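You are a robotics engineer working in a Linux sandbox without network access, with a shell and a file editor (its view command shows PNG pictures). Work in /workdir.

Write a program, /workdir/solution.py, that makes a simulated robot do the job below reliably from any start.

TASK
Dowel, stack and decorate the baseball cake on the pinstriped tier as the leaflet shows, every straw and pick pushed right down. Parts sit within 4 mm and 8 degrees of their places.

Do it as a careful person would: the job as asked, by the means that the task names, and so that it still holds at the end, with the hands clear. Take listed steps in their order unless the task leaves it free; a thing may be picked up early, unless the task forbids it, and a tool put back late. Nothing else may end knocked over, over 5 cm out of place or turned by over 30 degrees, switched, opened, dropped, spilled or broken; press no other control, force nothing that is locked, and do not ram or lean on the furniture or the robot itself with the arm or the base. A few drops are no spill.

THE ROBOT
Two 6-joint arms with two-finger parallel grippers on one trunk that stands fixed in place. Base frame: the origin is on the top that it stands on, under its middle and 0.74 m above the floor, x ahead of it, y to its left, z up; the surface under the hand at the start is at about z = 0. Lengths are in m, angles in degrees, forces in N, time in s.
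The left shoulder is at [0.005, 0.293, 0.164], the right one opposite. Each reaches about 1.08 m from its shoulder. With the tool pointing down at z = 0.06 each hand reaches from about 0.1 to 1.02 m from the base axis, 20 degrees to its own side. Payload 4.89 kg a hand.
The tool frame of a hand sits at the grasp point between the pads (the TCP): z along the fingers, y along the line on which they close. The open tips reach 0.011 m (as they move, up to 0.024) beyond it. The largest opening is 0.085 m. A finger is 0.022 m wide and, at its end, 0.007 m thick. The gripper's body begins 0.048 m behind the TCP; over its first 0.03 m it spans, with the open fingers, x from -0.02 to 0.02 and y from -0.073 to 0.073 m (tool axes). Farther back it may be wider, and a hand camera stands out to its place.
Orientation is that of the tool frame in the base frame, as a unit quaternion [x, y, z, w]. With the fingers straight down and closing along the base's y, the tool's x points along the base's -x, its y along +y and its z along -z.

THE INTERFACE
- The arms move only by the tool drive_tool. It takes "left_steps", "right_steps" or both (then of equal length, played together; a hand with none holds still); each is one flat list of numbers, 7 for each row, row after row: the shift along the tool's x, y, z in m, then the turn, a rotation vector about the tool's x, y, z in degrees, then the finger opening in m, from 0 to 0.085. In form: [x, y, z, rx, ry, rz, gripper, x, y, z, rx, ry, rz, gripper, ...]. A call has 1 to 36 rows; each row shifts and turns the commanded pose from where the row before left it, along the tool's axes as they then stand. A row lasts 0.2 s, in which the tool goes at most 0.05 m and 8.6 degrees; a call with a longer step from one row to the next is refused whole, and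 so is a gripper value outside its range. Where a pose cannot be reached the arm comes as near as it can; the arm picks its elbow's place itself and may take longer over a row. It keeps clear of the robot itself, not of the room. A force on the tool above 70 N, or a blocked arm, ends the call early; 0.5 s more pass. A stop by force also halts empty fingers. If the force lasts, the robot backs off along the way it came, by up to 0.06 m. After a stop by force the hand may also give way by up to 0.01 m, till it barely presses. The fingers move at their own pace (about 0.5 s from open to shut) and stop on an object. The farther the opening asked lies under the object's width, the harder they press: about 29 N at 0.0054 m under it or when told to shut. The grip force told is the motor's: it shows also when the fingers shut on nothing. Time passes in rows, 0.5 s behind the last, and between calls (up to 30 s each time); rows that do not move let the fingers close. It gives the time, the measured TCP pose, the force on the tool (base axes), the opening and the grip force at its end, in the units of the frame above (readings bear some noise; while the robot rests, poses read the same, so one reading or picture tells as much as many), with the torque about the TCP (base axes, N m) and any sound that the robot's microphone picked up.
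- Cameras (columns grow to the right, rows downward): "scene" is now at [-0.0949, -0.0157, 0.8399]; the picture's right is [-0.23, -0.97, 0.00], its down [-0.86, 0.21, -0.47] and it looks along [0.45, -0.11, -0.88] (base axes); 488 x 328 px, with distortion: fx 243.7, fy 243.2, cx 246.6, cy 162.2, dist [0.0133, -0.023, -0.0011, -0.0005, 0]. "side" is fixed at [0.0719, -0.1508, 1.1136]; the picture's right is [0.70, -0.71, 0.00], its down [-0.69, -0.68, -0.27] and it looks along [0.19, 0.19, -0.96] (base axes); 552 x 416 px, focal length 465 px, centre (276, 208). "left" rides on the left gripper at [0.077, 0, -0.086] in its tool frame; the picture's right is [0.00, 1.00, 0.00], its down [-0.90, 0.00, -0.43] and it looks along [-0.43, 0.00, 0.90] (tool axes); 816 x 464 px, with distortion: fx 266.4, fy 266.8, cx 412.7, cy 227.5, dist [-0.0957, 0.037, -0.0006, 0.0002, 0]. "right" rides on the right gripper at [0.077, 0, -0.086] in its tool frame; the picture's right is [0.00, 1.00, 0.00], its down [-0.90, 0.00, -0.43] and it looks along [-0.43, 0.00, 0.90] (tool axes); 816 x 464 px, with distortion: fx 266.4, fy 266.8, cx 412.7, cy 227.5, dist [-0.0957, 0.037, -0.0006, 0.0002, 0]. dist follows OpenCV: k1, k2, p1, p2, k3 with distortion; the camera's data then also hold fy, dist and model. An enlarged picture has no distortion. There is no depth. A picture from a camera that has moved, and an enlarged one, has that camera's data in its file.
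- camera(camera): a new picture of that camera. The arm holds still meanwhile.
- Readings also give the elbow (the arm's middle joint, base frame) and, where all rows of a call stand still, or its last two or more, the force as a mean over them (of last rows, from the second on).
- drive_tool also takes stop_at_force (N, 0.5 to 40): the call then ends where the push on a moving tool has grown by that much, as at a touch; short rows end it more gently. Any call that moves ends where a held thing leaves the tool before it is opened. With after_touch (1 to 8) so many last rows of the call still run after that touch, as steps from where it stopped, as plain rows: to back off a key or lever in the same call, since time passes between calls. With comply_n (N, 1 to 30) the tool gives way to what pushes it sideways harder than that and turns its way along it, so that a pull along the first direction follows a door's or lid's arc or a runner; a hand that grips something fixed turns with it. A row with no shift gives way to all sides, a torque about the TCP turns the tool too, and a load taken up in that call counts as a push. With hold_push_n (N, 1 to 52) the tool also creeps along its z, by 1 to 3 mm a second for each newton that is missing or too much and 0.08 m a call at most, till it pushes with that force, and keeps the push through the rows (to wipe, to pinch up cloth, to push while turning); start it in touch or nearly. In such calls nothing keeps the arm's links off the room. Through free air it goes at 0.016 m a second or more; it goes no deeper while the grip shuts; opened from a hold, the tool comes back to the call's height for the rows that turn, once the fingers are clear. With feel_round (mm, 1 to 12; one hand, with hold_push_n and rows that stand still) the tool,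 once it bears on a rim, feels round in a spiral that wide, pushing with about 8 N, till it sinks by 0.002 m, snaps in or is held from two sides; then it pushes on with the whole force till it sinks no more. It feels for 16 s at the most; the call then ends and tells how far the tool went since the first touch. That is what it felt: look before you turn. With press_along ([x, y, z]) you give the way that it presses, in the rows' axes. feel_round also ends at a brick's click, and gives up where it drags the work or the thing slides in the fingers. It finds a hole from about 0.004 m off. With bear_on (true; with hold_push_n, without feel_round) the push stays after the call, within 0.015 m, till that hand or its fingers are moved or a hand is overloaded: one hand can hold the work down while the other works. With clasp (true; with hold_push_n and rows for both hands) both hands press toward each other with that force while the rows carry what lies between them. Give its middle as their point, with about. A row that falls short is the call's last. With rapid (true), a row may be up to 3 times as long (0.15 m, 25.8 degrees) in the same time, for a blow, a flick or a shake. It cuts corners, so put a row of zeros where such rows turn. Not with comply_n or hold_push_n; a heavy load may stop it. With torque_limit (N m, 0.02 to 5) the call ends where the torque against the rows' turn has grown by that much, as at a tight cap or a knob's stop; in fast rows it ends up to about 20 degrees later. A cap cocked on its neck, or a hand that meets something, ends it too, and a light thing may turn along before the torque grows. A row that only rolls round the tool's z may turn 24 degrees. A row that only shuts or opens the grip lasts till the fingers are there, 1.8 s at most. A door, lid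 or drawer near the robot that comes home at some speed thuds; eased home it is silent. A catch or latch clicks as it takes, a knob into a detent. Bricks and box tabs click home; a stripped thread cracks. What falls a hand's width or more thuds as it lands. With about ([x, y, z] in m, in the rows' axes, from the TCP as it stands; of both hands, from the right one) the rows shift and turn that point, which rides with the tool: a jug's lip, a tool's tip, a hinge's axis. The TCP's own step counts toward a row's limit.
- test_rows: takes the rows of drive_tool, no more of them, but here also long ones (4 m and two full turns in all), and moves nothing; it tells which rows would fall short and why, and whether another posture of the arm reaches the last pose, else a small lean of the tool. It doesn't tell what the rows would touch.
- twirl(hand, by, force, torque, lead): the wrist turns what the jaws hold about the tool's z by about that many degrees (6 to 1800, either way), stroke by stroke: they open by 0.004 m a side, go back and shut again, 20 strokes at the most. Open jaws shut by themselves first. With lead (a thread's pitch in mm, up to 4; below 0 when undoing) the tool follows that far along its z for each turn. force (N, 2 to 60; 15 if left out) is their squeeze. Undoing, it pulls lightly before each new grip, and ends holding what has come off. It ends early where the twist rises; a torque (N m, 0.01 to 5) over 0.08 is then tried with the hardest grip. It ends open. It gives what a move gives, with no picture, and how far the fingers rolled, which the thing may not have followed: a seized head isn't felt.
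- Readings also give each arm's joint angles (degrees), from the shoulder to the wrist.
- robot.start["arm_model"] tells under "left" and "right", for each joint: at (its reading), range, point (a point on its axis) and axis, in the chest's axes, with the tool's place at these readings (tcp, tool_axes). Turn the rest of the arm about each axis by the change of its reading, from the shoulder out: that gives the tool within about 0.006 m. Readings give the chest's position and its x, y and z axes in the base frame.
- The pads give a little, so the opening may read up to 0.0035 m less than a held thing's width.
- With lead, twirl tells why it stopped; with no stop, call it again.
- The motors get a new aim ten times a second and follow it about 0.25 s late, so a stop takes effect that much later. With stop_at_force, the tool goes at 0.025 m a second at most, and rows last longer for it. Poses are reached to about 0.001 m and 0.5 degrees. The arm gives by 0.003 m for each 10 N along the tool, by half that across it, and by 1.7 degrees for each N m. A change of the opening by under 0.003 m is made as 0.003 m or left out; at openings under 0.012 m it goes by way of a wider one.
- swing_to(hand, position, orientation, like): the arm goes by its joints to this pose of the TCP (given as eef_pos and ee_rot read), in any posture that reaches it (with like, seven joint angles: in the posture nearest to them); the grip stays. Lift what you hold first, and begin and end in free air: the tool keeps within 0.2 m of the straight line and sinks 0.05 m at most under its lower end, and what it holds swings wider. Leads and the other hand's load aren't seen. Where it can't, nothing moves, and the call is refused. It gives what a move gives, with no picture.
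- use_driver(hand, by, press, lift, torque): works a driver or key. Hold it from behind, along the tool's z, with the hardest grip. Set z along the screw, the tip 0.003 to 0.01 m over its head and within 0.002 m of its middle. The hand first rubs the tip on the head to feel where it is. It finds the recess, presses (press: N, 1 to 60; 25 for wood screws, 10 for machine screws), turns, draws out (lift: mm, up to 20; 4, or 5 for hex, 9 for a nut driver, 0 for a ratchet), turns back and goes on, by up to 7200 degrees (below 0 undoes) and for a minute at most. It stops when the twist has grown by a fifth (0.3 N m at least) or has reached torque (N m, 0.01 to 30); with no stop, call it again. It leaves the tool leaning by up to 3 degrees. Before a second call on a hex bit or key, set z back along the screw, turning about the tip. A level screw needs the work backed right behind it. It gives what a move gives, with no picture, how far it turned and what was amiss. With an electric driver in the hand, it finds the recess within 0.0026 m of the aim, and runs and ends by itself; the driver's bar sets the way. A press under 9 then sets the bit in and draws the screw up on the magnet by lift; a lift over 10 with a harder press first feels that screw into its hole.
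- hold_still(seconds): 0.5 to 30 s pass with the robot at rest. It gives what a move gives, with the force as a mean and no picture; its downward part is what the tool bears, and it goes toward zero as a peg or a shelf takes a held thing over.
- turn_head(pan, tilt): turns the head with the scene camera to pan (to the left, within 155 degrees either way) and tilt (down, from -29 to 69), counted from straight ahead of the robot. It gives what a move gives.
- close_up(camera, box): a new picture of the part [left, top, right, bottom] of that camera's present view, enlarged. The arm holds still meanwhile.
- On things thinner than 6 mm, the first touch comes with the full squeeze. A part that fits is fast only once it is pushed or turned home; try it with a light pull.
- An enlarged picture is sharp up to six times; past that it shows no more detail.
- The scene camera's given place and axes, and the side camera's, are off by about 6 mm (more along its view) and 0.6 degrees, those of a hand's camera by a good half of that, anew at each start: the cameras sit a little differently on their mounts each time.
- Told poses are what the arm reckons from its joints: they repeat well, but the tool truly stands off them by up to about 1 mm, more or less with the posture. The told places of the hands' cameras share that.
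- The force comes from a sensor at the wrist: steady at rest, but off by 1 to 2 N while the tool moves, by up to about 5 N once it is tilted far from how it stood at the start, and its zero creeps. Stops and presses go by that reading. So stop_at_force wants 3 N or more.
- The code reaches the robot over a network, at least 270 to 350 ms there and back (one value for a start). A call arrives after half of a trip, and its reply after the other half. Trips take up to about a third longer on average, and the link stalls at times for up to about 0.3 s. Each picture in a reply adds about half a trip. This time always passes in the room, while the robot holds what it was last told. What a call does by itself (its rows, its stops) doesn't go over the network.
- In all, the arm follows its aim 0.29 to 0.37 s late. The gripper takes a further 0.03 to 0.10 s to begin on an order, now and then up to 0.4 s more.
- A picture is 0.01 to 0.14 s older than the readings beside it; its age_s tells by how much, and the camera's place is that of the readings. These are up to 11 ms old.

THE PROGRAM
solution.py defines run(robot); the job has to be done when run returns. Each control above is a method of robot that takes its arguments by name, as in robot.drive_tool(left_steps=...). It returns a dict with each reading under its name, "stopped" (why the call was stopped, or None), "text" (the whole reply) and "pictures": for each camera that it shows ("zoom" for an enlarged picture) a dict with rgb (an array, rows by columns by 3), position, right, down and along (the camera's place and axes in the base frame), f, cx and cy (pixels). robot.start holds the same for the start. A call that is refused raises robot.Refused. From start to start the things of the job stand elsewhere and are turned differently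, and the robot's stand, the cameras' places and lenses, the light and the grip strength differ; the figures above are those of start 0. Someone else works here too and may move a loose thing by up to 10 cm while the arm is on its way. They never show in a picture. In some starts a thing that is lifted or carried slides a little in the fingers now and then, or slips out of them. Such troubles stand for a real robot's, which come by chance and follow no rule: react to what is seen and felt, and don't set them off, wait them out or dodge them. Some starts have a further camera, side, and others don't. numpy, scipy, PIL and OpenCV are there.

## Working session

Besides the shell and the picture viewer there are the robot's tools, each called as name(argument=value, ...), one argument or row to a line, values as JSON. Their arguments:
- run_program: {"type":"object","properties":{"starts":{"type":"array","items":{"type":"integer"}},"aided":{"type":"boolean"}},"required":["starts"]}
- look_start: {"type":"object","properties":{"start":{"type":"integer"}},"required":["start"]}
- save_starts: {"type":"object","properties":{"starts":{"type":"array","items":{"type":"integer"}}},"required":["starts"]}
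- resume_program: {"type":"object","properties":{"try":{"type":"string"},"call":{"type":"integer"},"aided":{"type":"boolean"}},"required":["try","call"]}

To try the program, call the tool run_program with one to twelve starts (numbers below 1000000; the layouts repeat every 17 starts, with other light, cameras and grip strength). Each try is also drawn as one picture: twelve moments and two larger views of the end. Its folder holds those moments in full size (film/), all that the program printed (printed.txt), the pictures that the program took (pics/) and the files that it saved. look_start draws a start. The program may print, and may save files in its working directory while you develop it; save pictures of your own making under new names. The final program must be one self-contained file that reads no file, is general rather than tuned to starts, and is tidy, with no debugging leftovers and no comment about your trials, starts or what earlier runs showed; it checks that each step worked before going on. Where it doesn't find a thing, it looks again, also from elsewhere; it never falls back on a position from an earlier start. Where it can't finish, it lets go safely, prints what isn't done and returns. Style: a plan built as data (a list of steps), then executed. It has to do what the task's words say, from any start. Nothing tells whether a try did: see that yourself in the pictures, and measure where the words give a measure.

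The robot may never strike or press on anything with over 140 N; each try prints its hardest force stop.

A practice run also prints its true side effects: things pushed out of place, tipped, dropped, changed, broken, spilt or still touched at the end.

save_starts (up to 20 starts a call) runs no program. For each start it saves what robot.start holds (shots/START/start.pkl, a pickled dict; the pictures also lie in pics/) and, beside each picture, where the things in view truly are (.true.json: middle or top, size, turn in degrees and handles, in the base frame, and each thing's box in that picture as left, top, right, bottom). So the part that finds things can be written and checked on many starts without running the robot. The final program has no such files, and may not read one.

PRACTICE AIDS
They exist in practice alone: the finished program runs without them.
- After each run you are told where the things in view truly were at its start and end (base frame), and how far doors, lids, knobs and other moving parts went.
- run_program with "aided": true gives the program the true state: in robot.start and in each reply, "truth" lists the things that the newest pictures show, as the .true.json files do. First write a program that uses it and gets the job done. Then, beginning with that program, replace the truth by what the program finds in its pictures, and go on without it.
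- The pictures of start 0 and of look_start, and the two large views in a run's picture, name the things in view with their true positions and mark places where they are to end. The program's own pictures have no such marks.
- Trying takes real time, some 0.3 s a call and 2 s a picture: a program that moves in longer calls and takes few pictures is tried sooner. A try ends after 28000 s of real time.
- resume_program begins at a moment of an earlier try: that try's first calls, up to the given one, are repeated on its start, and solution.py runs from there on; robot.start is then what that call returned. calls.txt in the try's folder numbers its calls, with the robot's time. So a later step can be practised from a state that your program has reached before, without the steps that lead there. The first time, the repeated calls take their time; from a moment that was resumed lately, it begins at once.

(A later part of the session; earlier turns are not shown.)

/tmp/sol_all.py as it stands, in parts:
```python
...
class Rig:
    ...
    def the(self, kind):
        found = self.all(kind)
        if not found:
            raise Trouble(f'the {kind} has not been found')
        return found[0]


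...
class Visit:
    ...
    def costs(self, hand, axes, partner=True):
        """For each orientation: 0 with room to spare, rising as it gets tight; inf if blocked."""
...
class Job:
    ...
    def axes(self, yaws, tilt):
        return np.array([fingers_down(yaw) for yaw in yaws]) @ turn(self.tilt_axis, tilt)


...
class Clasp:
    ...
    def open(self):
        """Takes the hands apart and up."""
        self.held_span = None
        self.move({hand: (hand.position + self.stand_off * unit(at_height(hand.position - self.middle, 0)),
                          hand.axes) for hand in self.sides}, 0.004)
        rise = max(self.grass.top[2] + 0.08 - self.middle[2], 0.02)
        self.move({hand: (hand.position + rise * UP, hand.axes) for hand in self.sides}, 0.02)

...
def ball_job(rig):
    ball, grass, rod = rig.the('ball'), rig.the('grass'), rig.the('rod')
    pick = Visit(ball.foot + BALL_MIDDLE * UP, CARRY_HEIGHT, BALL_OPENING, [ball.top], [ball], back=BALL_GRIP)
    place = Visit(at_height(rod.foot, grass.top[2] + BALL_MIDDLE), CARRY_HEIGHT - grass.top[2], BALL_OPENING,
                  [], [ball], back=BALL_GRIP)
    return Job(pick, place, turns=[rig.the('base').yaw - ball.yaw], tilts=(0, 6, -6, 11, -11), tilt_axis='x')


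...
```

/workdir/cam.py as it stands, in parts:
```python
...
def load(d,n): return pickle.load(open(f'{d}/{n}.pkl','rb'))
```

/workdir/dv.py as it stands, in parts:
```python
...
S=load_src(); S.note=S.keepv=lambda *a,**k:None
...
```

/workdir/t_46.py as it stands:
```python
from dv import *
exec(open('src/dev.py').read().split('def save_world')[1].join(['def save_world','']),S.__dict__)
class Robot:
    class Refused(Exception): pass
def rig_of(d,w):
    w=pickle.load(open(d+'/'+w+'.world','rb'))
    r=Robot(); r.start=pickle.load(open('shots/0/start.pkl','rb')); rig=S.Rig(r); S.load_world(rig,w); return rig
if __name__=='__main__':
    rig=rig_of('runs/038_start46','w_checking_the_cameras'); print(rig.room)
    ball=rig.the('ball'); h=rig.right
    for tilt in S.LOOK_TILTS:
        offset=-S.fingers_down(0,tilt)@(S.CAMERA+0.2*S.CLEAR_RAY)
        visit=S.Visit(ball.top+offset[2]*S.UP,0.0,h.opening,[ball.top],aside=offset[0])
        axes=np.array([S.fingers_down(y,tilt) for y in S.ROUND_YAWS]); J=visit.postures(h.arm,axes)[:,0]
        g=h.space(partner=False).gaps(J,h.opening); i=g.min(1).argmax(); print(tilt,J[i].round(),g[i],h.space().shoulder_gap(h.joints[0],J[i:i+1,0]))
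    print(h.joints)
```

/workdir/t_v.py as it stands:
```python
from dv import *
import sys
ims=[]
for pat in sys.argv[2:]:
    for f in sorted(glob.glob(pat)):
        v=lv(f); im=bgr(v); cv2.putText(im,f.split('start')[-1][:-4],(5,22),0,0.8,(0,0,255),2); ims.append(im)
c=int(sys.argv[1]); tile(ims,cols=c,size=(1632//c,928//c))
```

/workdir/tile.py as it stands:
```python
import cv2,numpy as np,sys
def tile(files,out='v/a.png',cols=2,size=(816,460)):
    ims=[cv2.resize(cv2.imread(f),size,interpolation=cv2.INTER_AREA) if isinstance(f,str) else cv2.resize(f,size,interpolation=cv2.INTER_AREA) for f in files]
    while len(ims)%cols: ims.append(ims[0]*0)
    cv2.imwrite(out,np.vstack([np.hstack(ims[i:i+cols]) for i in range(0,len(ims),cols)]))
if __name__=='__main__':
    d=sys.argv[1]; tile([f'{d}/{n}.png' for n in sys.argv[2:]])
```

```bash
cd /workdir; cat src/p1_arm.py
```

```text
import itertools
from contextlib import suppress
from dataclasses import astuple, dataclass, field, replace
from functools import cached_property

import cv2
import numpy as np
from scipy.ndimage import maximum_filter1d
from scipy.optimize import least_squares, linear_sum_assignment
from scipy.signal import find_peaks
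from scipy.spatial.transform import Rotation

UP = np.array([0.0, 0.0, 1.0])


class Trouble(Exception):
    """A step did not work out."""


class OutOfReach(Trouble):
    """No arm has a free posture for it."""


# ---------------------------------------------------------------- geometry

def wrap(degrees, period=360.0):
    return (degrees + period / 2) % period - period / 2


def heading(vector):
    return float(np.degrees(np.arctan2(vector[1], vector[0])))


def toward(degrees):
    return np.array([np.cos(np.radians(degrees)), np.sin(np.radians(degrees)), 0.0])


def unit(vector):
    return vector / np.linalg.norm(vector, axis=-1, keepdims=True)


def at_height(point, z):
    return np.array([point[0], point[1], z])


def apart(a, b):
    """Distance as seen from above."""
    return float(np.hypot(a[0] - b[0], a[1] - b[1]))


def turn(axis, degrees):
    return Rotation.from_euler(axis, degrees, degrees=True).as_matrix()


def fingers_down(yaw, tilt=0.0):
    """Tool axes with the camera on the side `yaw`; `tilt` raises the camera over the fingers."""
    return turn('z', yaw) @ np.diag([1.0, -1.0, -1.0]) @ turn('y', tilt)


# ---------------------------------------------------------------- the arms

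CAMERA = np.array([0.077, 0.0, -0.086])
HOUSING, UPPER_ARM, FOREARM, GRIPPER, LOAD = range(5)
LEAST_GAP = np.array([-0.001, 0.002, 0.002, 0.002, 0.002])


def finger_reach(opening):
    """How far the finger tips stand beyond the TCP."""
    return 0.024 - 0.013 * (opening / 0.085) ** 3


def gripper_balls(opening):
    """Balls (x, y, z, radius) that cover the gripper, in the tool frame."""
    tip, half = finger_reach(opening), opening / 2
    balls = [(0, 0, -0.065, 0.02), (-0.042, 0, -0.122, 0.02), (0.055, 0, -0.12, 0.022)]
    for side in (1, -1):
        balls += [(0, side * (half + 0.004), tip - 0.009, 0.011),
                  (0, side * (half + 0.005), tip - 0.026, 0.012),
                  (0, side * (half + 0.014), tip - 0.045, 0.018),
                  (0, side * (half / 2 + 0.035), -0.048, 0.019),
                  (0, side * 0.055, -0.073, 0.02), (0, side * 0.027, -0.068, 0.021),
                  (0.02, side * 0.02, -0.103, 0.02), (-0.02, side * 0.02, -0.103, 0.02),
                  (-0.046, side * 0.008, -0.096, 0.016), (0.083, side * 0.009, -0.103, 0.022)]
    return np.array(balls)


class Arm:
    """Kinematics of one six-joint arm; the left one is the mirror image of the right."""

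    SHOULDER = np.array([0.06, -0.42, 0.164])
    UPPER, FORE, SIDE, WRIST, TOOL = 0.425, 0.392, 0.134, 0.1, 0.242
    LOW = np.array([-165.0, -90.0, 10.0, -60.0, 15.0, -173.0])
    HIGH = np.array([165.0, 105.0, 159.0, 265.0, 165.0, 173.0])

    def __init__(self, name):
        self.name = name
        self.mirror = np.array([1.0, 1.0 if name == 'right' else -1.0, 1.0])
        self.berth = 0.0        # added to the size of the shoulder, which sweeps low over the bench

    @staticmethod
    def _plane(q1):
        zero = np.zeros_like(q1)
        return (np.stack([np.cos(q1), np.sin(q1), zero], -1),
                np.stack([-np.sin(q1), np.cos(q1), zero], -1))

    @staticmethod
    def _lean(out, angle):
        return np.sin(angle)[:, None] * out + np.cos(angle)[:, None] * UP

    def solve(self, positions, axes):
        """Joint angles for tool poses; NaN where a pose is out of reach."""
        positions = np.atleast_2d(positions) * self.mirror
        axes = np.broadcast_to(axes, (len(positions), 3, 3))
        x, z = axes[:, :, 0] * self.mirror, axes[:, :, 2] * self.mirror
        wrist = positions - self.TOOL * z - self.SHOULDER
        radius = np.hypot(wrist[:, 0], wrist[:, 1])
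        with np.errstate(invalid='ignore', divide='ignore'):
            q1 = np.arctan2(wrist[:, 1], wrist[:, 0]) - np.arcsin(self.SIDE / radius)
            out, side = self._plane(q1)
            q5 = np.arccos((z * side).sum(1))
            pitch = np.arctan2(-(z * out).sum(1), -z[:, 2])
            offset = self._lean(out, pitch + np.pi / 2)
            joint = wrist - self.WRIST * offset
            u, v = (joint * out).sum(1), joint[:, 2]
            q3 = np.arccos((u * u + v * v - self.UPPER ** 2 - self.FORE ** 2)
                           / (2 * self.UPPER * self.FORE))
            q2 = np.arctan2(u, v) - np.arctan2(self.FORE * np.sin(q3),
                                               self.UPPER + self.FORE * np.cos(q3))
            q6 = np.arctan2((x * np.cross(offset, z)).sum(1), -(x * offset).sum(1))
            q = np.degrees(np.stack([q1, q2, q3, q2 + q3 - pitch, q5, q6], 1))
            q[~(((q >= self.LOW) & (q <= self.HIGH)).all(1) & (radius > 0.185))] = np.nan
        return q

    def _chain(self, joints):
        """The links as (from, to, radius, group), and the tool pose, for the right arm."""
        q1, q2, q3, q4, q5, q6 = np.radians(np.atleast_2d(joints)).T
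        out, side = self._plane(q1)
        elbow = self.SHOULDER + self.UPPER * self._lean(out, q2)
        joint = elbow + self.FORE * self._lean(out, q2 + q3)
        offset = self._lean(out, q2 + q3 - q4 + np.pi / 2)
        wrist = joint + self.SIDE * side + self.WRIST * offset
        z = (np.sin(q5)[:, None] * self._lean(out, q2 + q3 - q4 + np.pi)
             + np.cos(q5)[:, None] * side)
        x = np.sin(q6)[:, None] * np.cross(offset, z) - np.cos(q6)[:, None] * offset
        root, top = self.SHOULDER + 0.138 * side, elbow + 0.138 * side
        links = [(self.SHOULDER + 0.05 * side, root, 0.06, 2, HOUSING),
                 (root, root, 0.083 + self.berth, 1, HOUSING),
                 (0.85 * root + 0.15 * top, top, 0.08, 7, UPPER_ARM),
                 (elbow + 0.007 * side, joint + 0.007 * side, 0.06, 9, FOREARM),
                 (joint - 0.01 * side, joint + self.SIDE * side, 0.052, 4, FOREARM),
                 (wrist - 0.11 * offset, wrist + 0.005 * offset, 0.05, 4, FOREARM),
                 (wrist - 0.02 * z, wrist + 0.122 * z, 0.044, 5, GRIPPER)]
        return links, wrist + self.TOOL * z, x, z

    def poses(self, joints):
        _, tcp, x, z = self._chain(joints)
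        x, z = x * self.mirror, z * self.mirror
        return tcp * self.mirror, np.stack([x, np.cross(z, x), z], -1)

    def body(self, joints, opening, load=None):
        """Balls that cover the arm and its load: centres for each posture, radii, groups."""
        links = self._chain(joints)[0]
        tcp, axes = self.poses(joints)
        centres, radii, groups = [], [], []
        for start, end, radius, count, group in links:
            share = np.linspace(0, 1, count)[:, None]
            centres.append((start[:, None] * (1 - share) + end[:, None] * share) * self.mirror)
            radii += [radius] * count
            groups += [group] * count
        for balls, group in ((gripper_balls(opening), GRIPPER), (load, LOAD)):
            if balls is not None:
                centres.append(tcp[:, None] + balls[:, :3] @ axes.transpose(0, 2, 1))
                radii += list(balls[:, 3])
                groups += [group] * len(balls)
        return np.concatenate(centres, 1), np.array(radii), np.array(groups)

    def distance(self, point):
        return apart(point, self.SHOULDER * self.mirror)

    def column(self):
        """The fixed column under the shoulder, as a post."""
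        x, y, z = self.SHOULDER * self.mirror
        return post((x, y), 0.066, z + 0.07)


# ---------------------------------------------------------------- the room

def post(centre, radius, top, foot=0.0, rounding=0.0):
    """An upright cylinder with rounded edges."""
    return (centre[0], centre[1], radius, foot, top, rounding)


def gap_to_posts(points, posts):
    if not len(posts):
        return np.full(points.shape[:-1], np.inf)
    x, y, radius, foot, top, rounding = np.array(posts, np.float32).T
    points = points.astype(np.float32)[..., None]
    across = np.hypot(points[..., 0, :] - x, points[..., 1, :] - y) - radius + rounding
    along = np.maximum(points[..., 2, :] - top, foot - points[..., 2, :]) + rounding
    gap = (np.hypot(np.maximum(across, 0), np.maximum(along, 0))
           + np.minimum(np.maximum(across, along), 0) - rounding)
    return gap.min(-1)


def gap_between(centres, radii, others, other_radii):
    """For each ball of each posture, the gap to the nearest of the other balls."""
    squares = ((centres ** 2).sum(-1)[..., None] + (others ** 2).sum(-1)[..., None, :]
               - 2 * centres @ np.swapaxes(others, -1, -2))
    return (np.sqrt(np.maximum(squares, 0)) - other_radii).min(-1) - radii


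MAST = [post((0.0, 0.0), 0.055, 0.1), post((-0.03, 0.0), 0.028, 0.25), post((-0.055, 0.0), 0.032, 0.5),
        post((-0.09, 0.0), 0.035, 0.75), post((-0.1, 0.0), 0.12, 1.0, foot=0.72)]


@dataclass
class Room:
    """The fixed surroundings, as limits beyond which the bench is not known to be free."""
    right_wall: float = -9.0
    leaflet_foot: float = 0.55
    leaflet_end: float = -9.0
    neighbour: float = 9.0

    def gap(self, points):
        x, y, z = np.moveaxis(points, -1, 0)
        leaflet = np.maximum.reduce([0.89 * (self.leaflet_foot + 0.5 * z - x), z - 0.27,
                                     self.leaflet_end - y])
        tray = np.maximum.reduce([self.neighbour - y, 0.7 * (self.neighbour - y + z - 0.025),
                                  z - 0.085, 0.2 - x])
        kit = np.maximum.reduce([self.neighbour + 0.15 - y, z - 0.2, 0.22 - x])
        back_wall = min(self.leaflet_foot, 0.55) + 0.21
        return np.minimum.reduce([z, y - self.right_wall, back_wall - x, leaflet, tray, kit])


def densely(path):
    """Postures close together along a path."""
    return np.concatenate([np.linspace(a, b, int(abs(b - a)[:5].max() / 1.5 + abs(b - a)[5] / 8) + 2)
                           for a, b in zip(path, path[1:])])


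@dataclass
class Space:
    """Everything that one arm has to keep clear of."""
    arm: Arm
    room: Room
    posts: list
    other: tuple = None

    def gaps(self, joints, opening, load=None):
        """The smallest gap of each group of links in each posture; some count for less."""
        joints = np.atleast_2d(joints)
        gaps = np.full((len(joints), LOAD + 1), -1.0)
        valid = np.flatnonzero(np.isfinite(joints).all(1))
        for chunk in np.array_split(valid, len(valid) // 300 + 1):
            if len(chunk):
                gaps[chunk] = self._gaps(*self.arm.body(joints[chunk], opening, load))
        return gaps

    def _gaps(self, centres, radii, groups):
        gap = np.minimum(self.room.gap(centres), gap_to_posts(centres, self.posts + MAST)) - radii
        gap[:, groups == HOUSING] *= 2
        if self.other is not None:
            gap = np.minimum(gap, 0.6 * gap_between(centres, radii, *self.other) + 0.004)
        hand, trunk = groups >= GRIPPER, groups <= UPPER_ARM
        own = np.minimum(
            gap_between(centres[:, hand], radii[hand], centres[:, trunk], radii[trunk]),
            gap_to_posts(centres[:, hand], [self.arm.column()]) - radii[hand])
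        gap[:, hand] = np.minimum(gap[:, hand], 0.7 * own + 0.004)
        return np.stack([gap[:, groups == g].min(1, initial=1.0) for g in range(LOAD + 1)], 1)

    def shoulder_gap(self, start, goals):
        """The smallest gap that the shoulder passes when the first joint turns to each goal."""
        turns = np.arange(-180, 181)
        centres, radii, groups = self.arm.body([(start + t, 0, 90, 90, 90, 0) for t in turns], 0.0)
        housing = groups == HOUSING
        gap = 2 * (gap_to_posts(centres[:, housing], self.posts) - radii[housing]).min(1)
        passed = np.r_[np.minimum.accumulate(gap[180::-1])[:0:-1], np.minimum.accumulate(gap[180:])]
        passed = np.where(passed > gap[180] - 0.002, gap, passed)
        return np.interp(np.nan_to_num(goals) - start, turns, passed)

    def route(self, start, goal, opening, load=None):
        """A short list of postures with free straight joint moves between, and its spare room."""
        ends = self.gaps([start, goal], opening, load).min(0)
        wanted = np.minimum(ends - 0.002, [0.015, 0.015, 0.02, 0.025, 0.02])
        legs = {}

        def leg(a, b):
            key = (a.tobytes(), b.tobytes())
            if key not in legs:
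                legs[key] = self.gaps(densely([a, b]), opening, load).min(0)
            return legs[key]

        best, best_slack = None, -np.inf
        for path in self._paths(start, goal):
            gaps = np.min([leg(a, b) for a, b in zip(path, path[1:])], axis=0)
            slack = (gaps - wanted)[1:].min() + 0.2 * min(gaps[HOUSING] - wanted[HOUSING], 0)
            if slack > best_slack and (gaps >= np.minimum(wanted, LEAST_GAP)).all():
                best, best_slack = path, slack
                if slack >= 0:
                    break
        return best, best_slack

    def _paths(self, start, goal):
        """Ways to try, the shortest first: direct, raised at either end, turning separately."""
        paths = []
        for a, b in itertools.product([start] + self._above(start), [goal] + self._above(goal)):
            for middle in ([], [np.r_[b[0], a[1:]]], [np.r_[a[0], b[1:]]], [np.r_[a[:5], b[5]]],
                           [np.r_[b[:5], a[5]]]):
                path = [start, a, *middle, b, goal]
                paths.append([q for i, q in enumerate(path) if i == 0 or q is not path[i - 1]])
        return sorted(paths, key=lambda p: sum(abs(b - a).max() + 5 for a, b in zip(p, p[1:])))

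    def _above(self, joints):
        """Postures with the tool higher up than in this one, also drawn in or pushed out."""
        (tcp,), (axes,) = self.arm.poses(joints)
        out = unit(at_height(tcp - self.arm.SHOULDER * self.arm.mirror, 0))
        places = [tcp + rise * UP + shift * out for rise, shift in
                  ((0.06, 0), (0.14, 0), (0.25, 0), (0.1, -0.08), (0.2, -0.2), (0.15, 0.12))]
        return [q for q in self.arm.solve(places, axes) if np.isfinite(q).all()]
```

```bash
cd /workdir; cat t_cl.py | head -60; for s in 057_start65 057_start81 053_start67 053_start58; do echo $s; sed -n '/== ball/,/TROUBLE/p' runs/$s/log.txt | head -14 | cut -c1-150; done; awk '$2>622 && $2<646' runs/057_start65/calls.txt | cut -c1-200;  awk '$2>604 && $2<628' runs/057_start81/calls.txt | cut -c1-200
```

```text
from dv import *
import time,sys
exec(open('src/truths.py').read(),S.__dict__)
LEAF={4:0.526,8:0.526,12:0.48}
def mk(n,s=None):
    st=pickle.load(open(f'shots/{n if s is None else s}/start.pkl','rb')); rig=S.Rig(sim.Fake(st,S.Arm)); S.true_world(rig,n)
    if n in LEAF: rig.room.leaflet_foot=LEAF[n]-0.003
    return rig
def dowel(rig):
    b=rig.the('base')
    for t,h in zip(rig.all('long straw'),S.STRAW_HOLES): t.foot=b.point(h,0.012); t.on=b
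    r=rig.the('rod'); r.foot=b.foot+0.012*S.UP; r.on=b
if __name__=='__main__':
  for n,to in [(n,None) for n in range(17)]+[(4,(0.373,-0.5)),(8,(0.385,-0.47)),(12,(0.36,-0.555)),(4,(0.39,-0.43)),(8,(0.395,-0.425)),(12,(0.355,-0.431))]:
    rig=mk(n); b,g=rig.the('base'),rig.the('grass')
    if to: b.foot=np.array([*to,0])
    dowel(rig); t0=time.time(); d=S.wrap(b.yaw-g.yaw,120); out=[]
    for tw_ in ([d,d-np.sign(d)*120] if abs(d)>30 else [d]):
        p=S.plan_clasp(rig,g,b.top,tw_); out.append(p and 'c%.1f az%d l%d,%d tw%d'%(p[0],p[1][0].azimuth,p[1][0].lean,p[1][1].lean,p[2]))
    print(n,to,out,'%.1fs'%(time.time()-t0))
057_start65
 576 == ball
 582 measure ball 0.98 [0. 0.]
 586 stance right 0.3 0
 597 rod 0.66 [-0.4  1.4  0. ]
 602 ball [-0.1 -0.2  0. ]
 607 ball [0.  0.1 0. ]
 626 pinch [ -0.7   0.1 -25.8] 0.0815 12.8
 643 TROUBLE the ball has slipped out
 643 == ball
 649 measure base 0.99 [0. 0.]
 652 measure ball -0.6 [-24. -24.]
 677 measure ball -0.57 [-24. -24.]
 698 TROUBLE the ball cannot be found again
 698 == ball
057_start81
 551 == ball
 561 measure ball 0.97 [0. 0.]
 561 stance right 0.4 0
 576 rod 0.64 [-1.6  0.2  0. ]
 585 ball [-0.2 -0.1  0. ]
 590 ball [ 0.5 -0.4  0. ]
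 608 pinch [  0.3  -0.2 -26.1] 0.0803 14.1
 626 TROUBLE the ball has slipped out
 626 == ball
 633 measure base 0.99 [0. 0.]
 637 measure ball 0.32 [-12. -22.]
 665 measure ball 0.31 [-12. -22.]
 685 TROUBLE the ball cannot be found again
 685 == ball
053_start67
 513 == ball
 520 measure ball 0.97 [0. 0.]
 525 stance right 0.2 0
 536 rod 0.69 [-0.3 -2.2  0. ]
 540 ball [ 0.3 -0.3  0. ]
 545 ball [0.1 0.1 0. ]
 562 pinch [ -0.7  -0.3 -27. ] 0.08 15.6
 572 TROUBLE the ball has slipped out
 572 == ball
 579 measure base 0.99 [0. 0.]
 583 measure ball 0.02 [-24.  22.]
 610 measure ball 0.03 [-24.  22.]
 635 TROUBLE the ball cannot be found again
 635 == ball
053_start58
 543 == ball
 554 measure ball 0.97 [0. 0.]
 554 stance right 0.0 0
 565 rod 0.66 [2.  0.2 0. ]
 569 ball [0.1 0.  0. ]
 574 ball [0.1 0.  0. ]
 593 pinch [ -0.2   0.6 -26.6] 0.0804 16.7
 604 TROUBLE the ball has slipped out
 604 == ball
 611 measure base 0.99 [0. 0.]
 616 measure ball 0.01 [-20.  -4.]
 645 measure ball 0.0 [-24.  24.]
 665 TROUBLE the ball cannot be found again
 665 == ball
232 624.2 s drive_tool
233 626.4 s drive_tool
234 629.8 s drive_tool
235 634.8 s drive_tool
236 642.8 s drive_tool
237 644.4 s drive_tool
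230 606.5 s drive_tool
231 608.1 s drive_tool
232 611.5 s drive_tool
233 616.5 s drive_tool
234 624.8 s drive_tool
235 626.2 s drive_tool
236 627.8 s drive_tool
```

```bash
cd /workdir; cat src/p8_grass.py
```

```text
# ---------------------------------------------------------------- the grass tier

CLASP_OPENING, CLASP_HEIGHT, CLASP_PUSH = 0.07, 0.031, 8.0
CARRY_HEIGHT = 0.218
ROD_DITHER = [np.zeros(3)] + ring(0.0035, range(0, 360, 60)) + ring(0.0065, range(30, 390, 40))


@dataclass
class Leeway:
    """What the hands may do to get at the grass tier."""
    leans: tuple
    stand_off: float    # of the fingers from the tier, on their way down and up
    skew: float         # how far from opposite the hands may stand
    beyond: float       # how far they may feel their way down past the bench that is known to be free


EASY_LEANS, STEEP_LEANS = (22, 26, 30, 38, 46, -12, -22), (14, 8, -4)
LEEWAYS = [Leeway(EASY_LEANS, 0.012, 0, 0.0), Leeway(EASY_LEANS, 0.007, 18, 0.01),
           Leeway(EASY_LEANS + STEEP_LEANS, 0.006, 30, 0.02)]


@dataclass(frozen=True)
class Side:
    """How one hand's open fingers lie against the grass tier."""
    azimuth: float
    lean: float         # outward; above 0 with the camera on the inside, else on the outside

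    def pose(self, foot, twist=0.0, stand_off=0.0):
        sine, cosine = np.sin(np.radians(abs(self.lean))), np.cos(np.radians(self.lean))
        reach, azimuth = finger_reach(CLASP_OPENING), self.azimuth + twist
        radius = np.sqrt(GRASS_RADIUS ** 2 - CLASP_OPENING ** 2 / 4) + reach * sine + 0.011 * cosine - 0.004
        height = CLASP_HEIGHT + reach * cosine - 0.011 * sine
        return (foot + (radius + stand_off) * toward(azimuth) + height * UP,
                fingers_down(azimuth + 180 * (self.lean > 0), self.lean))

    def postures(self, arm, stations):
        return arm.solve(*map(np.array, zip(*(self.pose(*station) for station in stations))))


def clasp_stations(start, goal, twist, stand_off):
    """The tier's way as (foot, twist, stand-off of the hands)."""
    high = [at_height(foot, CARRY_HEIGHT) for foot in (start, goal)]
    return [(start, 0, stand_off), (start, 0, 0), (start + 0.09 * UP, 0, stand_off),
            *((high[0] + share * (high[1] - high[0]), share * twist, 0) for share in np.linspace(0, 1, 5)),
            (goal + 0.05 * UP, twist, stand_off), (goal, twist, 0), (goal, twist, stand_off)]


def crowding(gap):
    """The cost of tight gaps; inf if one is too tight."""
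    cost = ((np.maximum(0.015 - gap, 0) / 0.005) ** 2).sum(-1)
    return np.where((gap < LEAST_GAP + 0.0005).any(-1), np.inf, cost)


def plan_clasp(rig, grass, goal, twist):
    """The best way to carry the tier between both hands, as (cost, sides, twist), or None."""
    leeway = LEEWAYS[rig.tightness]
    stations, options = clasp_stations(grass.foot, goal, twist, leeway.stand_off), []
    for hand, offset in zip(rig.hands, (0, 180)):
        sides = [Side(azimuth + offset, lean) for azimuth in range(0, 360, 6) for lean in leeway.leans]
        joints = np.array([side.postures(hand.arm, stations) for side in sides])
        fluent = np.flatnonzero(abs(np.diff(joints, axis=1)).max((1, 2)) < 60)
        space = hand.space([grass], partner=False)
        space.room = replace(rig.room, neighbour=rig.room.neighbour + leeway.beyond)
        gap = space.gaps(joints[fluent].reshape(-1, 6), CLASP_OPENING).reshape(-1, len(stations), LOAD + 1).min(1)
        gap[:, HOUSING] = np.minimum(gap[:, HOUSING], space.shoulder_gap(hand.joints[0], joints[fluent, -1, 0]))
        cost = crowding(gap) + np.maximum(25 - joints[fluent, :, 2].min(1), 0) / 5
        options.append([(c + 3 * (sides[i].lean < 0) + abs(abs(sides[i].lean) - 36) / 20, sides[i], joints[i])
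                        for c, i in zip(cost, fluent) if np.isfinite(c)])
    pairs = [(a[0] + b[0] + skew / 4, a, b) for a, b in itertools.product(*options)
             if (skew := abs(wrap(b[1].azimuth - a[1].azimuth - 180))) <= leeway.skew
             and max(a[1].lean, b[1].lean) > 10]
    best = None
    for cost, a, b in sorted(pairs, key=lambda pair: pair[0]):
        if best and best[0] <= cost:
            break
        bodies = [hand.arm.body(option[2], CLASP_OPENING)[:2] for hand, option in zip(rig.hands, (a, b))]
        gap = gap_between(*bodies[0], *bodies[1]).min()
        cost += (max(0.03 - gap, 0) / 0.01) ** 2
        if gap > 0.008 and (best is None or cost < best[0]):
            best = (cost, (a[1], b[1]), twist)
    return best


def best_clasp(rig):
    """The cost, the hands' sides and the turn for stacking the grass tier."""
    grass, base = rig.the('grass'), rig.the('base')
    least = wrap(base.yaw - grass.yaw, 120)
    plans = [plan_clasp(rig, grass, base.top, twist)
             for twist in (least, least - 120 * np.sign(least)) if abs(twist) < 95]
    return min(filter(None, plans), key=lambda plan: plan[0] + abs(plan[2]) / 20, default=(np.inf, None, 0))


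def rehearse_grass(rig):
    grass, base = rig.the('grass'), rig.the('base')
    cost = 0.0 if grass.placed else best_clasp(rig)[0]
    grass.foot, grass.yaw, grass.on = base.top, base.yaw, base
    return cost


class Clasp:
    """Both hands, with the grass tier between their open fingers."""

    def __init__(self, rig, sides):
        self.rig, self.sides, self.grass = rig, dict(zip(rig.hands, sides)), rig.the('grass')
        self.eye = min(rig.hands, key=lambda hand: abs(self.sides[hand].lean - 28))
        self.held_span, self.stand_off = None, LEEWAYS[rig.tightness].stand_off

    middle = property(lambda self: (self.rig.left.position + self.rig.right.position) / 2)
    span = property(lambda self: apart(self.rig.left.position, self.rig.right.position))
    force = property(lambda self: self.rig.left.force + self.rig.right.force)

    @property
    def firm(self):
        left, right = self.rig.hands
        return (left.force - right.force) @ unit(left.position - right.position) / 2 > 0.75 * CLASP_PUSH

    def poses(self, rise, stand_off):
        return {hand: side.pose(self.grass.foot + rise * UP, 0, stand_off) for hand, side in self.sides.items()}

    def move(self, poses, step, **options):
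        """Takes each hand straight to its pose."""
        for _ in range(4):
            way = max(np.linalg.norm(position - hand.position) for hand, (position, _) in poses.items())
            shares = np.r_[eased(np.array([0, way / step + 1e-6])), 1, 1]
            stopped = self.rig.drive({hand: hand.between(*pose, shares) for hand, pose in poses.items()},
                                     **options)
            self.eye.check(stopped)
            if not stopped:
                return

    def sight(self):
        """Notes where the tier stands, by a picture from between the fingers."""
        view = close_up(self.eye, self.grass.top, 0.07)
        keepv(view, 'clasp')  # dev
        seen = fit_tier(view, self.grass, 0.007)
        if seen is None:
            raise Trouble('the grass tier is not where it was')
        note('grass', ((seen.foot - self.grass.foot) * 1000).round(1), round(seen.yaw - self.grass.yaw, 1))  # dev
        self.grass.foot = seen.foot

    def sight_held(self):
        """Notes how far the held tier has sunk and turned between the hands; tells whether it was seen."""
        view = close_up(self.eye, self.grass.top - 0.008 * UP, 0.06)
        keepv(view, 'held_grass')  # dev
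        seen = fit_squeezed_grass(view, self.grass)
        if seen:
            note('held', ((seen.foot - self.grass.foot) * 1000).round(1), round(seen.yaw - self.grass.yaw, 1), seen.foot, round(seen.yaw, 1), brief(tr(self.rig, 'grass')))  # dev
            self.grass.foot, self.grass.yaw = at_height(self.grass.foot, seen.foot[2]), seen.yaw
        return seen is not None

    def reach(self):
        """Brings the hands above the tier."""
        above = {hand: hand.arm.solve(*pose)[0] for hand, pose in self.poses(0.09, self.stand_off).items()}
        first, second = sorted(above, key=lambda hand: -hand.arm.distance(self.grass.foot))
        for hand in above:
            hand.opening = CLASP_OPENING
        second.make_way(np.linspace(first.joints, above[first], 8))
        first.travel(above[first])
        if second.way_to(above[second])[1] < -0.005:
            first.make_way(densely(second.way_to(above[second], partner=False)[0] or [above[second]] * 2)[::-3])
            second.travel(above[second])
            first.travel(above[first], shoo=False)
        else:
            second.travel(above[second], shoo=False)

    def close(self):
        """Lowers the hands beside the tier and presses them against it."""
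        self.sight()
        self.move(self.poses(0, self.stand_off), 0.004, stop_at_force=5)
        self.sight()
        self.move(self.poses(0, 0.002), 0.002)
        if not self.press():
            raise Trouble('the hands find nothing between them')
        self.held_span = self.span

    def press(self):
        """Lets the hands press on the spot till they hold firmly; tells whether they do."""
        for _ in range(3):
            self.play(np.zeros(3), 0.0, np.zeros(12))
            if self.firm:
                return True
        return False

    def open(self):
        """Takes the hands apart and up."""
        self.held_span = None
        self.move({hand: (hand.position + self.stand_off * unit(at_height(hand.position - self.middle, 0)),
                          hand.axes) for hand in self.sides}, 0.004)
        rise = max(self.grass.top[2] + 0.08 - self.middle[2], 0.02)
        self.move({hand: (hand.position + rise * UP, hand.axes) for hand in self.sides}, 0.02)

    def play(self, shift, twist, parts):
        """One call that shifts and turns the tier in these parts, with both hands pressing on it."""
        rig, grass, steps = self.rig, self.grass, {}
        for hand in rig.hands:
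            axes, rows = hand.axes, []
            for part in parts:
                rows += [*(axes.T @ shift * part), *(axes.T @ UP * twist * part), CLASP_OPENING]
                axes = turn('z', twist * part) @ axes
            steps[f'{hand.name}_steps'] = np.round(rows, 6).tolist()
        about = rig.right.axes.T @ (grass.foot + CLASP_HEIGHT * UP - rig.right.position)
        before, axes = self.middle, self.eye.axes
        stopped = rig.call('drive_tool', **steps, about=about.tolist(), clasp=True,
                           hold_push_n=CLASP_PUSH)['stopped']
        turned = heading((self.eye.axes @ axes.T)[:, 0])
        grass.foot = self.middle + turn('z', turned) @ (grass.foot - before)
        grass.yaw += turned
        note('carry', (stopped or '')[:30], grass.foot, round(self.span * 1000, 1), rig.left.force, rig.right.force)  # dev
        if self.held_span and self.span < self.held_span - 0.008:
            self.held_span = None
            rig.note_fall(grass, grass.foot, rig.the('base'))
            raise Trouble('the grass tier has slipped out')
        self.eye.check(stopped)
        return stopped

    def carry(self, foot, yaw=None, step=0.007):
        """Takes the tier straight to this place and yaw, in short legs."""
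        for _ in range(30):
            shift, twist = foot - self.grass.foot, 0.0 if yaw is None else yaw - self.grass.yaw
            rows = max(np.linalg.norm(shift) / step, np.hypot(*shift[:2]) / 0.0035, abs(twist) / 1.5, 1e-6)
            legs = np.ceil(rows / 14)
            parts = np.diff(eased(np.array([0, rows / legs])), prepend=0) / legs
            stopped = self.play(shift, twist, parts)
            if np.hypot(*shift[:2]) > 0.01 and not self.firm:
                self.press()
            if not stopped and legs == 1:
                break
        if np.linalg.norm(foot - self.grass.foot) > 0.006:
            raise Trouble('the hands fall short with the grass tier')

    def lift(self, height, step=0.007):
        self.carry(at_height(self.grass.foot, height), step=step)

    def lower(self, height, step):
        """Goes down in steps, giving way sideways, till something takes the weight; tells whether it did."""
        free, aim = self.force, self.grass.foot.copy()
        while aim[2] > height + 1e-4:
            push = self.force - free
            if np.hypot(*push[:2]) > 2:
                aim += 0.0007 * unit(at_height(push, 0))
            aim[2] = max(aim[2] - step, height)
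            self.carry(aim, step=0.004)
            if (self.force - free)[2] > 3.5:
                return True
        return False

    def bring_over(self, foot, yaw):
        """Takes the tier to a place high above this one, checking on the way that it is still held well."""
        for place, place_yaw in ((self.grass.foot, self.grass.yaw), (foot, yaw)):
            self.carry(at_height(place, CARRY_HEIGHT), place_yaw)
            if not self.sight_held():
                raise Trouble('the grass tier is not seen between the hands')
            if self.grass.foot[2] < CARRY_HEIGHT - 0.004:
                self.lift(CARRY_HEIGHT)

    def thread(self, rod, yaw):
        """Lowers the tier over the rod."""
        for offset in ROD_DITHER:
            self.carry(rod.top + offset + 0.007 * UP, yaw, step=0.003)
            if not self.lower(rod.top[2] - 0.01, 0.0017):
                self.lower(BASE_TOP + 0.026, 0.008)
                if self.grass.foot[2] < BASE_TOP + 0.035:
                    return
            self.lift(rod.top[2] + 0.009, step=0.004)
            self.sight_held()
        raise Trouble('the grass tier does not find the rod')

    def land(self, height, yaw):
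        """Sets the tier down, softly, from a little above."""
        if self.sight_held():
            self.carry(at_height(self.grass.foot, height + 0.006), yaw, step=0.004)
        self.lower(height - 0.004, 0.0013)
        self.grass.foot = at_height(self.grass.foot, height)

    def put_back(self, start):
        if apart(self.grass.foot, start.foot) > 0.01:
            self.lift(CARRY_HEIGHT + 0.01)
            self.carry(at_height(start.foot, CARRY_HEIGHT + 0.01), start.yaw)
        self.lift(min(self.grass.foot[2], start.foot[2] + 0.03))
        self.land(start.foot[2], start.yaw)


def sits_right(tier, base, period):
    return (tier.placed and apart(tier.foot, base.foot) < 0.005
            and abs(wrap(tier.yaw - base.yaw, period)) < 5)


def move_grass(rig):
    """Carries the grass tier onto the base tier, or only turns it if it is there already."""
    grass, base, rod = rig.the('grass'), rig.the('base'), rig.the('rod')
    _, sides, twist = best_clasp(rig)
    if sides is None:
        rig.tightness = min(rig.tightness + 1, len(LEEWAYS) - 1)
        raise Trouble('the hands cannot both get at the grass tier')
    note(sides, twist)  # dev
    clasp, yaw = Clasp(rig, sides), grass.yaw + twist
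    clasp.reach()
    start = replace(grass)
    try:
        clasp.close()
        clasp.lift(start.foot[2] + 0.012, step=0.003)
        if not grass.placed:
            clasp.bring_over(rod.foot, yaw)
            clasp.thread(rod, yaw)
        clasp.land(BASE_TOP, yaw)
        grass.on = base
    except Trouble:
        if clasp.held_span:
            clasp.put_back(start)
        raise
    finally:
        clasp.open()


def stack_grass(rig):
    grass, base = rig.the('grass'), rig.the('base')
    examine(rig.hands, grass)
    if not sits_right(grass, base, 120):
        move_grass(rig)
        examine(rig.hands, grass)
    note('stacked', (grass.foot - base.foot)[:2] * 1000, wrap(grass.yaw - base.yaw, 120), brief(tr(rig, 'grass', 'pinstr')))  # dev
    if not sits_right(grass, base, 120):
        raise Trouble('the grass tier does not sit right')
```

```bash
cd /workdir; cat e24.py; ls
```

```text
PINCH = 0.0765
def run(robot):
    robot.start.setdefault('pictures', {})
    rig = Rig(robot); DEV['rig'] = rig; load_world(rig, pickle.loads(WORLD))
    hand, ball, base, rod, grass = rig.right, rig.the('ball'), rig.the('base'), rig.the('rod'), rig.the('grass')
    hand.opening = BALL_OPENING
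    axes = hand.axes
    ball.foot = at_height(hand.position + 0.026 * axes[:, 2], 0)
    stance = Stance(ball_job(rig), hand, 0, axes, turn('z', base.yaw - ball.yaw) @ axes)
    call = rig.call
    def logged(control, **k):
        r = call(control, **k); print('%.1f' % rig.state['time_s'], control, hand.position, hand.width, hand.squeeze, hand.force, (r.get('stopped') or '')[:80], brief(tr(rig, 'baseball'))); return r
    rig.call = logged
    try:
        hand.grip(PINCH); hand.take(ball)
        picture(hand)
        hand.rise(0.03, step=0.004)
        hand.rise(CARRY_HEIGHT - 0.03, step=0.012)
        hand.travel(stance.placing[-1], pace=0.4)
        picture(hand)
        picture(hand)
    except Trouble as t:
        print('TROUBLE', t); picture(hand)
bad.pkl
cam.py
dv.py
e1.py
e10.py
e11.py
e12.py
e13.py
e14.py
e15.py
e16.py
e17.py
e18.py
e19.py
e2.py
e20.py
e21.py
e22.py
e23.py
e24.py
e3.py
e4.py
e5.py
e6.py
e7.py
e8.py
e9.py
lay.py
lib0.py
m1.py
mk.sh
mkw.sh
nb.pkl
ortho.py
pics
res.sh
runs
shots
sim.py
solution.py
src
start0
t_46.py
t_6.py
t_63.py
t_aim.py
t_b.py
t_b12.py
t_back.py
t_ball.py
t_be.py
t_bs.py
t_c.py
t_cal.py
t_cl.py
t_cl2.py
t_cl3.py
t_col.py
t_dent.py
t_fake.py
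t_g.py
t_gap.py
t_hg.py
t_kin.py
t_leaf.py
t_leaf2.py
t_lie.py
t_m.py
t_mc.py
t_mc2.py
t_mc3.py
t_nb.py
t_p.py
t_plan.py
t_pre.py
t_r.py
t_r2.py
t_r3.py
t_rb.py
t_rim.py
t_room.py
t_room2.py
t_s.py
t_sil.py
t_sil2.py
t_st.py
t_tip0.py
t_tip1.py
t_v.py
t_w.py
t_wall.py
t_x.py
t_yaw.py
tile.py
v
```

```bash
cd /workdir; cat > /tmp/a.py <<'E'
from dv import *
for d in ('057_start65','057_start81','053_start67','053_start58'):
    for f in sorted(glob.glob('runs/%s/*.pkl'%d))[::-1]:
        t=pickle.load(open(f,'rb')).get('truth') or []
        t=t['things'] if isinstance(t,dict) else t
        b=[x for x in t if 'baseball' in x['name']]
        if b: print(d,f.split('/')[-1],b[0]); break
E
PYTHONPATH=. python3 /tmp/a.py; ls runs/057_start81/*.pkl | tail -30 | head -12; ls runs/057_start65/*.pkl | tail -30 | head -12
```

```text
runs/057_start81/133_examine_base.pkl
runs/057_start81/134_examine_ball.pkl
runs/057_start81/135_relocate.pkl
runs/057_start81/136_relocate.pkl
runs/057_start81/137_relocate.pkl
runs/057_start81/138_relocate.pkl
runs/057_start81/139_relocate.pkl
runs/057_start81/140_relocate.pkl
runs/057_start81/141_examine_ball.pkl
runs/057_start81/142_relocate.pkl
runs/057_start81/143_relocate.pkl
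runs/057_start81/144_relocate.pkl
runs/057_start65/133_examine_base.pkl
runs/057_start65/134_examine_ball.pkl
runs/057_start65/135_relocate.pkl
runs/057_start65/136_relocate.pkl
runs/057_start65/137_relocate.pkl
runs/057_start65/138_relocate.pkl
runs/057_start65/139_relocate.pkl
runs/057_start65/140_relocate.pkl
runs/057_start65/141_examine_ball.pkl
runs/057_start65/142_relocate.pkl
runs/057_start65/143_relocate.pkl
runs/057_start65/144_relocate.pklTraceback (most recent call last):
  File "/tmp/a.py", line 1, in <module>
    from dv import *
  File "/workdir/dv.py", line 1, in <module>
    import os,pickle,cv2,numpy as np,glob
ModuleNotFoundError: No module named 'cv2'
```

```bash
cd /workdir; cp /tmp/a.py t_a.py; python3 t_a.py;  python3 t_v.py 2 runs/057_start81/134*.pkl runs/057_start81/135*.pkl runs/057_start65/135*.pkl runs/057_start65/137*.pkl
```

```text
057_start65 162_relocate.pkl {'name': 'baseball tier', 'centre': [0.659, -0.585, 0.039], 'size': [0.094, 0.094, 0.078], 'yaw': -16.0, 'tilt': 167, 'foot_top_z': [-0.011, 0.089]}
057_start81 162_relocate.pkl {'name': 'baseball tier', 'centre': [0.396, -0.17, 0.039], 'size': [0.094, 0.094, 0.078], 'yaw': 65.0, 'tilt': 154, 'foot_top_z': [-0.024, 0.103]}
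053_start67 162_relocate.pkl {'name': 'baseball tier', 'centre': [0.616, -0.124, 0.04], 'size': [0.094, 0.094, 0.078], 'yaw': -49.0, 'tilt': 141, 'foot_top_z': [-0.031, 0.112]}
053_start58 162_relocate.pkl {'name': 'baseball tier', 'centre': [0.509, -0.289, 0.039], 'size': [0.094, 0.094, 0.078], 'yaw': -150.0, 'tilt': 0, 'foot_top_z': [0.0, 0.078]}
```

View /workdir/v/a.png

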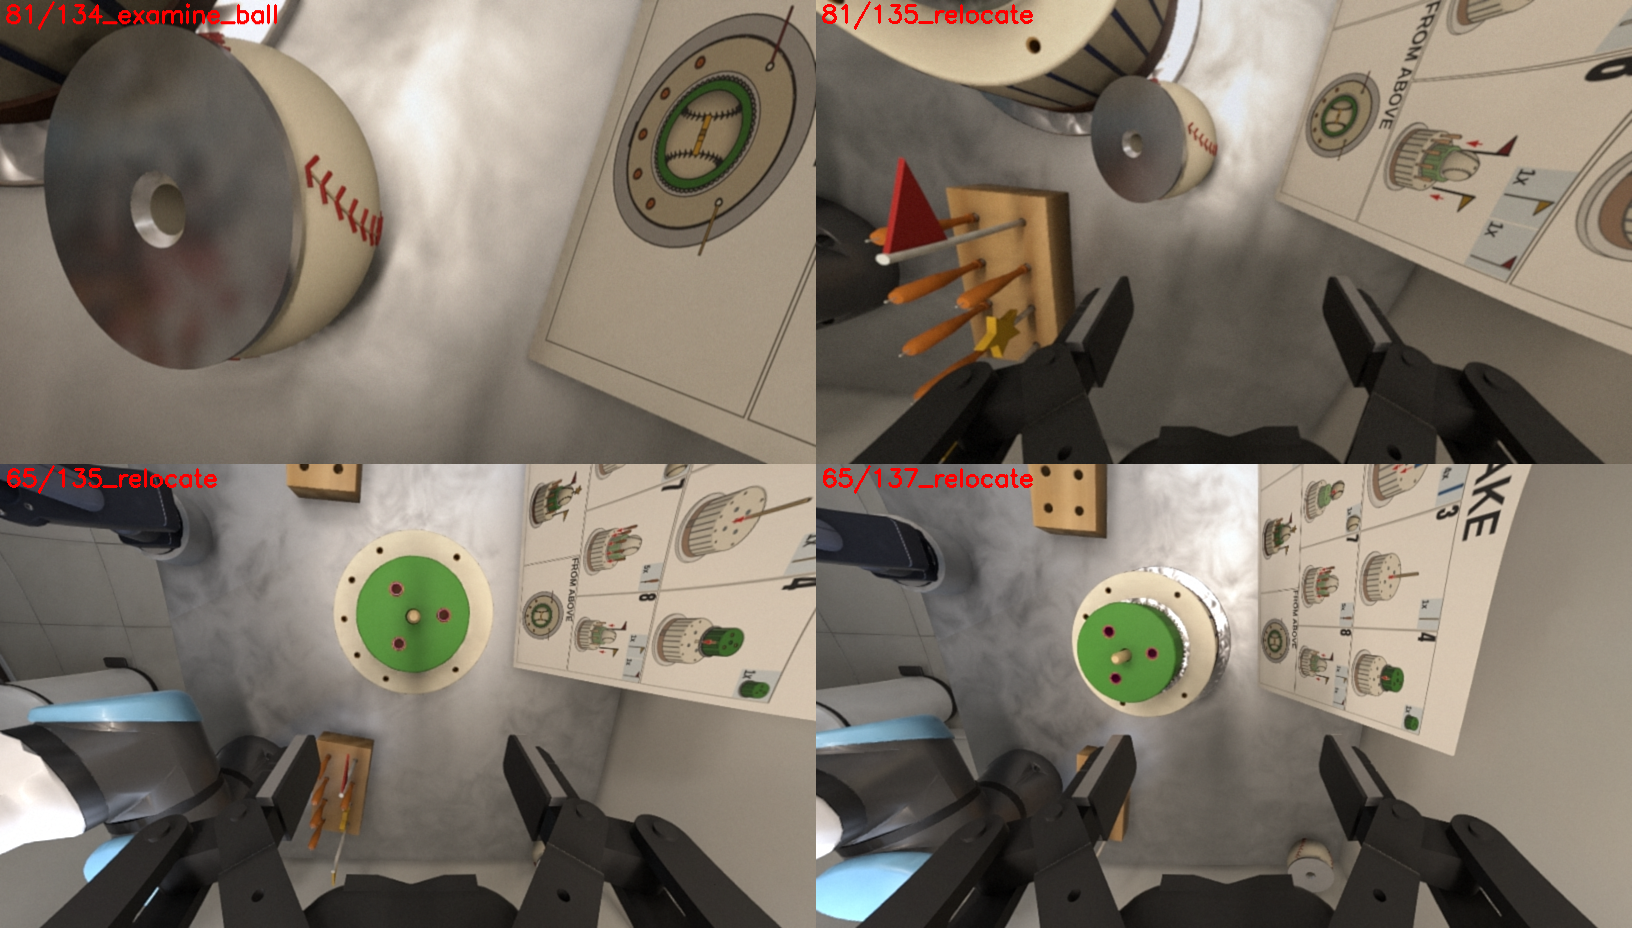

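```bash
cd /workdir; sed -n '/== ball/,$p' runs/057_start68/log.txt | head -30 | cut -c1-160; cat > t_68.py <<'E'
from t_46 import *
rig=rig_of('runs/057_start68','w_short_straw_3'); print(rig.room)
for t in rig.things:
    if t.kind in S.TOPS: print(t.kind,t.foot,t.yaw)
ball=rig.the('ball'); ball.foot=np.array([0.457,-0.447,0])
job=S.ball_job(rig)
for h in rig.hands:
  for tilt in (0,11,-11):
    A=job.axes(job.yaws,tilt)
    print(h.name,tilt,job.pick.costs(h,A,False).round()); print('   ',job.place.costs(h,job.axes(np.add.outer(job.turns,job.yaws).ravel(),tilt),False).round())
E
python3 t_68.py
```

```text
 539 == ball
 544 measure ball 0.95 [0. 0.]
 548 stance right 1.1 11
 559 rod 0.66 [ 0.5 -2.3  0. ]
 563 ball [ 0.3 -0.1  0. ]
 572 TROUBLE the ball is not where it was
 572 == ball
 576 measure base 0.99 [0. 0.]
 580 measure ball 0.19 [ 20. -14.]
 584 measure ball 0.94 [0. 0.]
 584 room 88 -4.242640687119285 [-0.015  0.015  0.   ]
 602 measure ball 0.93 [0. 0.]
 602 TROUBLE no arm can get there
 602 == ball
 607 measure base 0.99 [0. 0.]
 612 measure ball 0.9 [0. 0.]
 612 room 88 -4.242640687119277 [-0.015  0.015  0.   ]
 630 measure ball 0.91 [0. 0.]
 630 TROUBLE no arm can get there
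 630 == ball
 635 measure base 0.97 [0. 0.]
 640 measure ball 0.93 [0. 0.]
 640 room 88 -4.242640687119277 [-0.015  0.015  0.   ]
 658 measure ball 0.89 [0. 0.]
 658 TROUBLE no arm can get there
 658 == ball
 662 measure base 0.97 [0. 0.]
 667 measure ball 0.9 [0. 0.]
 667 room 88 -4.242640687119277 [-0.015  0.015  0.   ]
 684 measure ball 0.92 [0. 0.]
Room(right_wall=np.float64(-0.5790993255707912), leaflet_foot=np.float64(0.5203038021434216), leaflet_end=np.float64(-0.13503837899136328), neighbour=np.float64(0.30270916489165334))
base [ 0.358 -0.082  0.   ] -178.37638476019055
grass [ 0.357 -0.082  0.107] 61.13908089131628
rack [ 0.211 -0.335  0.   ] 117.5
rack [0.175 0.176 0.   ] 93.0
ball [ 0.426 -0.386  0.   ] 213.0
left 0 [inf inf inf inf inf inf inf inf inf inf inf inf inf inf inf inf inf inf inf inf inf inf inf inf inf inf inf inf inf inf inf inf inf inf inf inf]
    [ 1.  0.  0.  0.  0.  0.  0.  0.  0.  0.  0.  0.  0.  0.  0.  0.  0.  0.  0.  0.  0.  0.  0.  0.  0.  0.  0.  0.  0.  0.  0.  0.  0.  1. inf inf]
left 11 [inf inf inf inf inf inf inf inf inf inf inf inf inf inf inf inf inf inf inf inf inf inf inf inf inf inf inf inf inf inf inf inf inf inf inf inf]
    [ 1.  0.  0.  0.  0.  0.  0.  0.  0.  0.  0.  0.  0.  0.  0.  0.  0.  0.  0.  0.  0.  0.  0.  0.  0.  0.  0.  0.  0.  0.  0.  0.  0.  1. inf  2.]
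left -11 [inf inf inf inf inf inf inf inf inf inf inf inf inf inf inf inf inf inf inf inf inf inf inf inf inf inf inf inf inf inf inf inf inf inf inf inf]
    [ 2.  1.  0.  0.  0.  0.  0.  0.  0.  0.  0.  0.  0.  0.  0.  0.  0.  0.  0.  0.  0.  0.  0.  0.  0.  0.  0.  0.  0.  0.  0.  0.  0.  0.  1. inf]
right 0 [inf inf inf inf inf inf inf inf inf inf inf inf inf inf inf inf inf inf inf inf inf inf inf inf inf inf inf inf inf inf inf inf inf inf inf inf]
    [ 0.  0.  0.  0.  0.  1. inf  2.  1.  0.  0.  0.  0.  0.  0.  0.  0.  0.  0.  0.  0.  0.  0.  0.  0.  0.  0.  0.  0.  0.  0.  0.  0.  0.  0.  0.]
right 11 [inf inf inf inf inf inf inf inf inf inf inf inf inf inf inf inf inf inf inf inf inf inf inf inf inf inf inf inf inf inf inf inf inf inf inf inf]
    [ 0.  0.  0.  0.  1. inf inf  1.  0.  0.  0.  0.  0.  0.  0.  0.  0.  0.  0.  0.  0.  0.  0.  0.  0.  0.  0.  0.  0.  0.  0.  0.  0.  0.  0.  0.]
right -11 [inf inf inf inf inf inf inf inf inf inf inf inf inf inf inf inf inf inf inf inf inf inf inf inf inf inf inf inf inf inf inf inf inf inf inf inf]
    [ 0.  0.  0.  0.  0.  1.  2. inf  1.  0.  0.  0.  0.  0.  0.  0.  0.  0.  0.  0.  0.  0.  0.  0.  0.  0.  0.  0.  0.  0.  0.  0.  0.  0.  0.  0.]
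```

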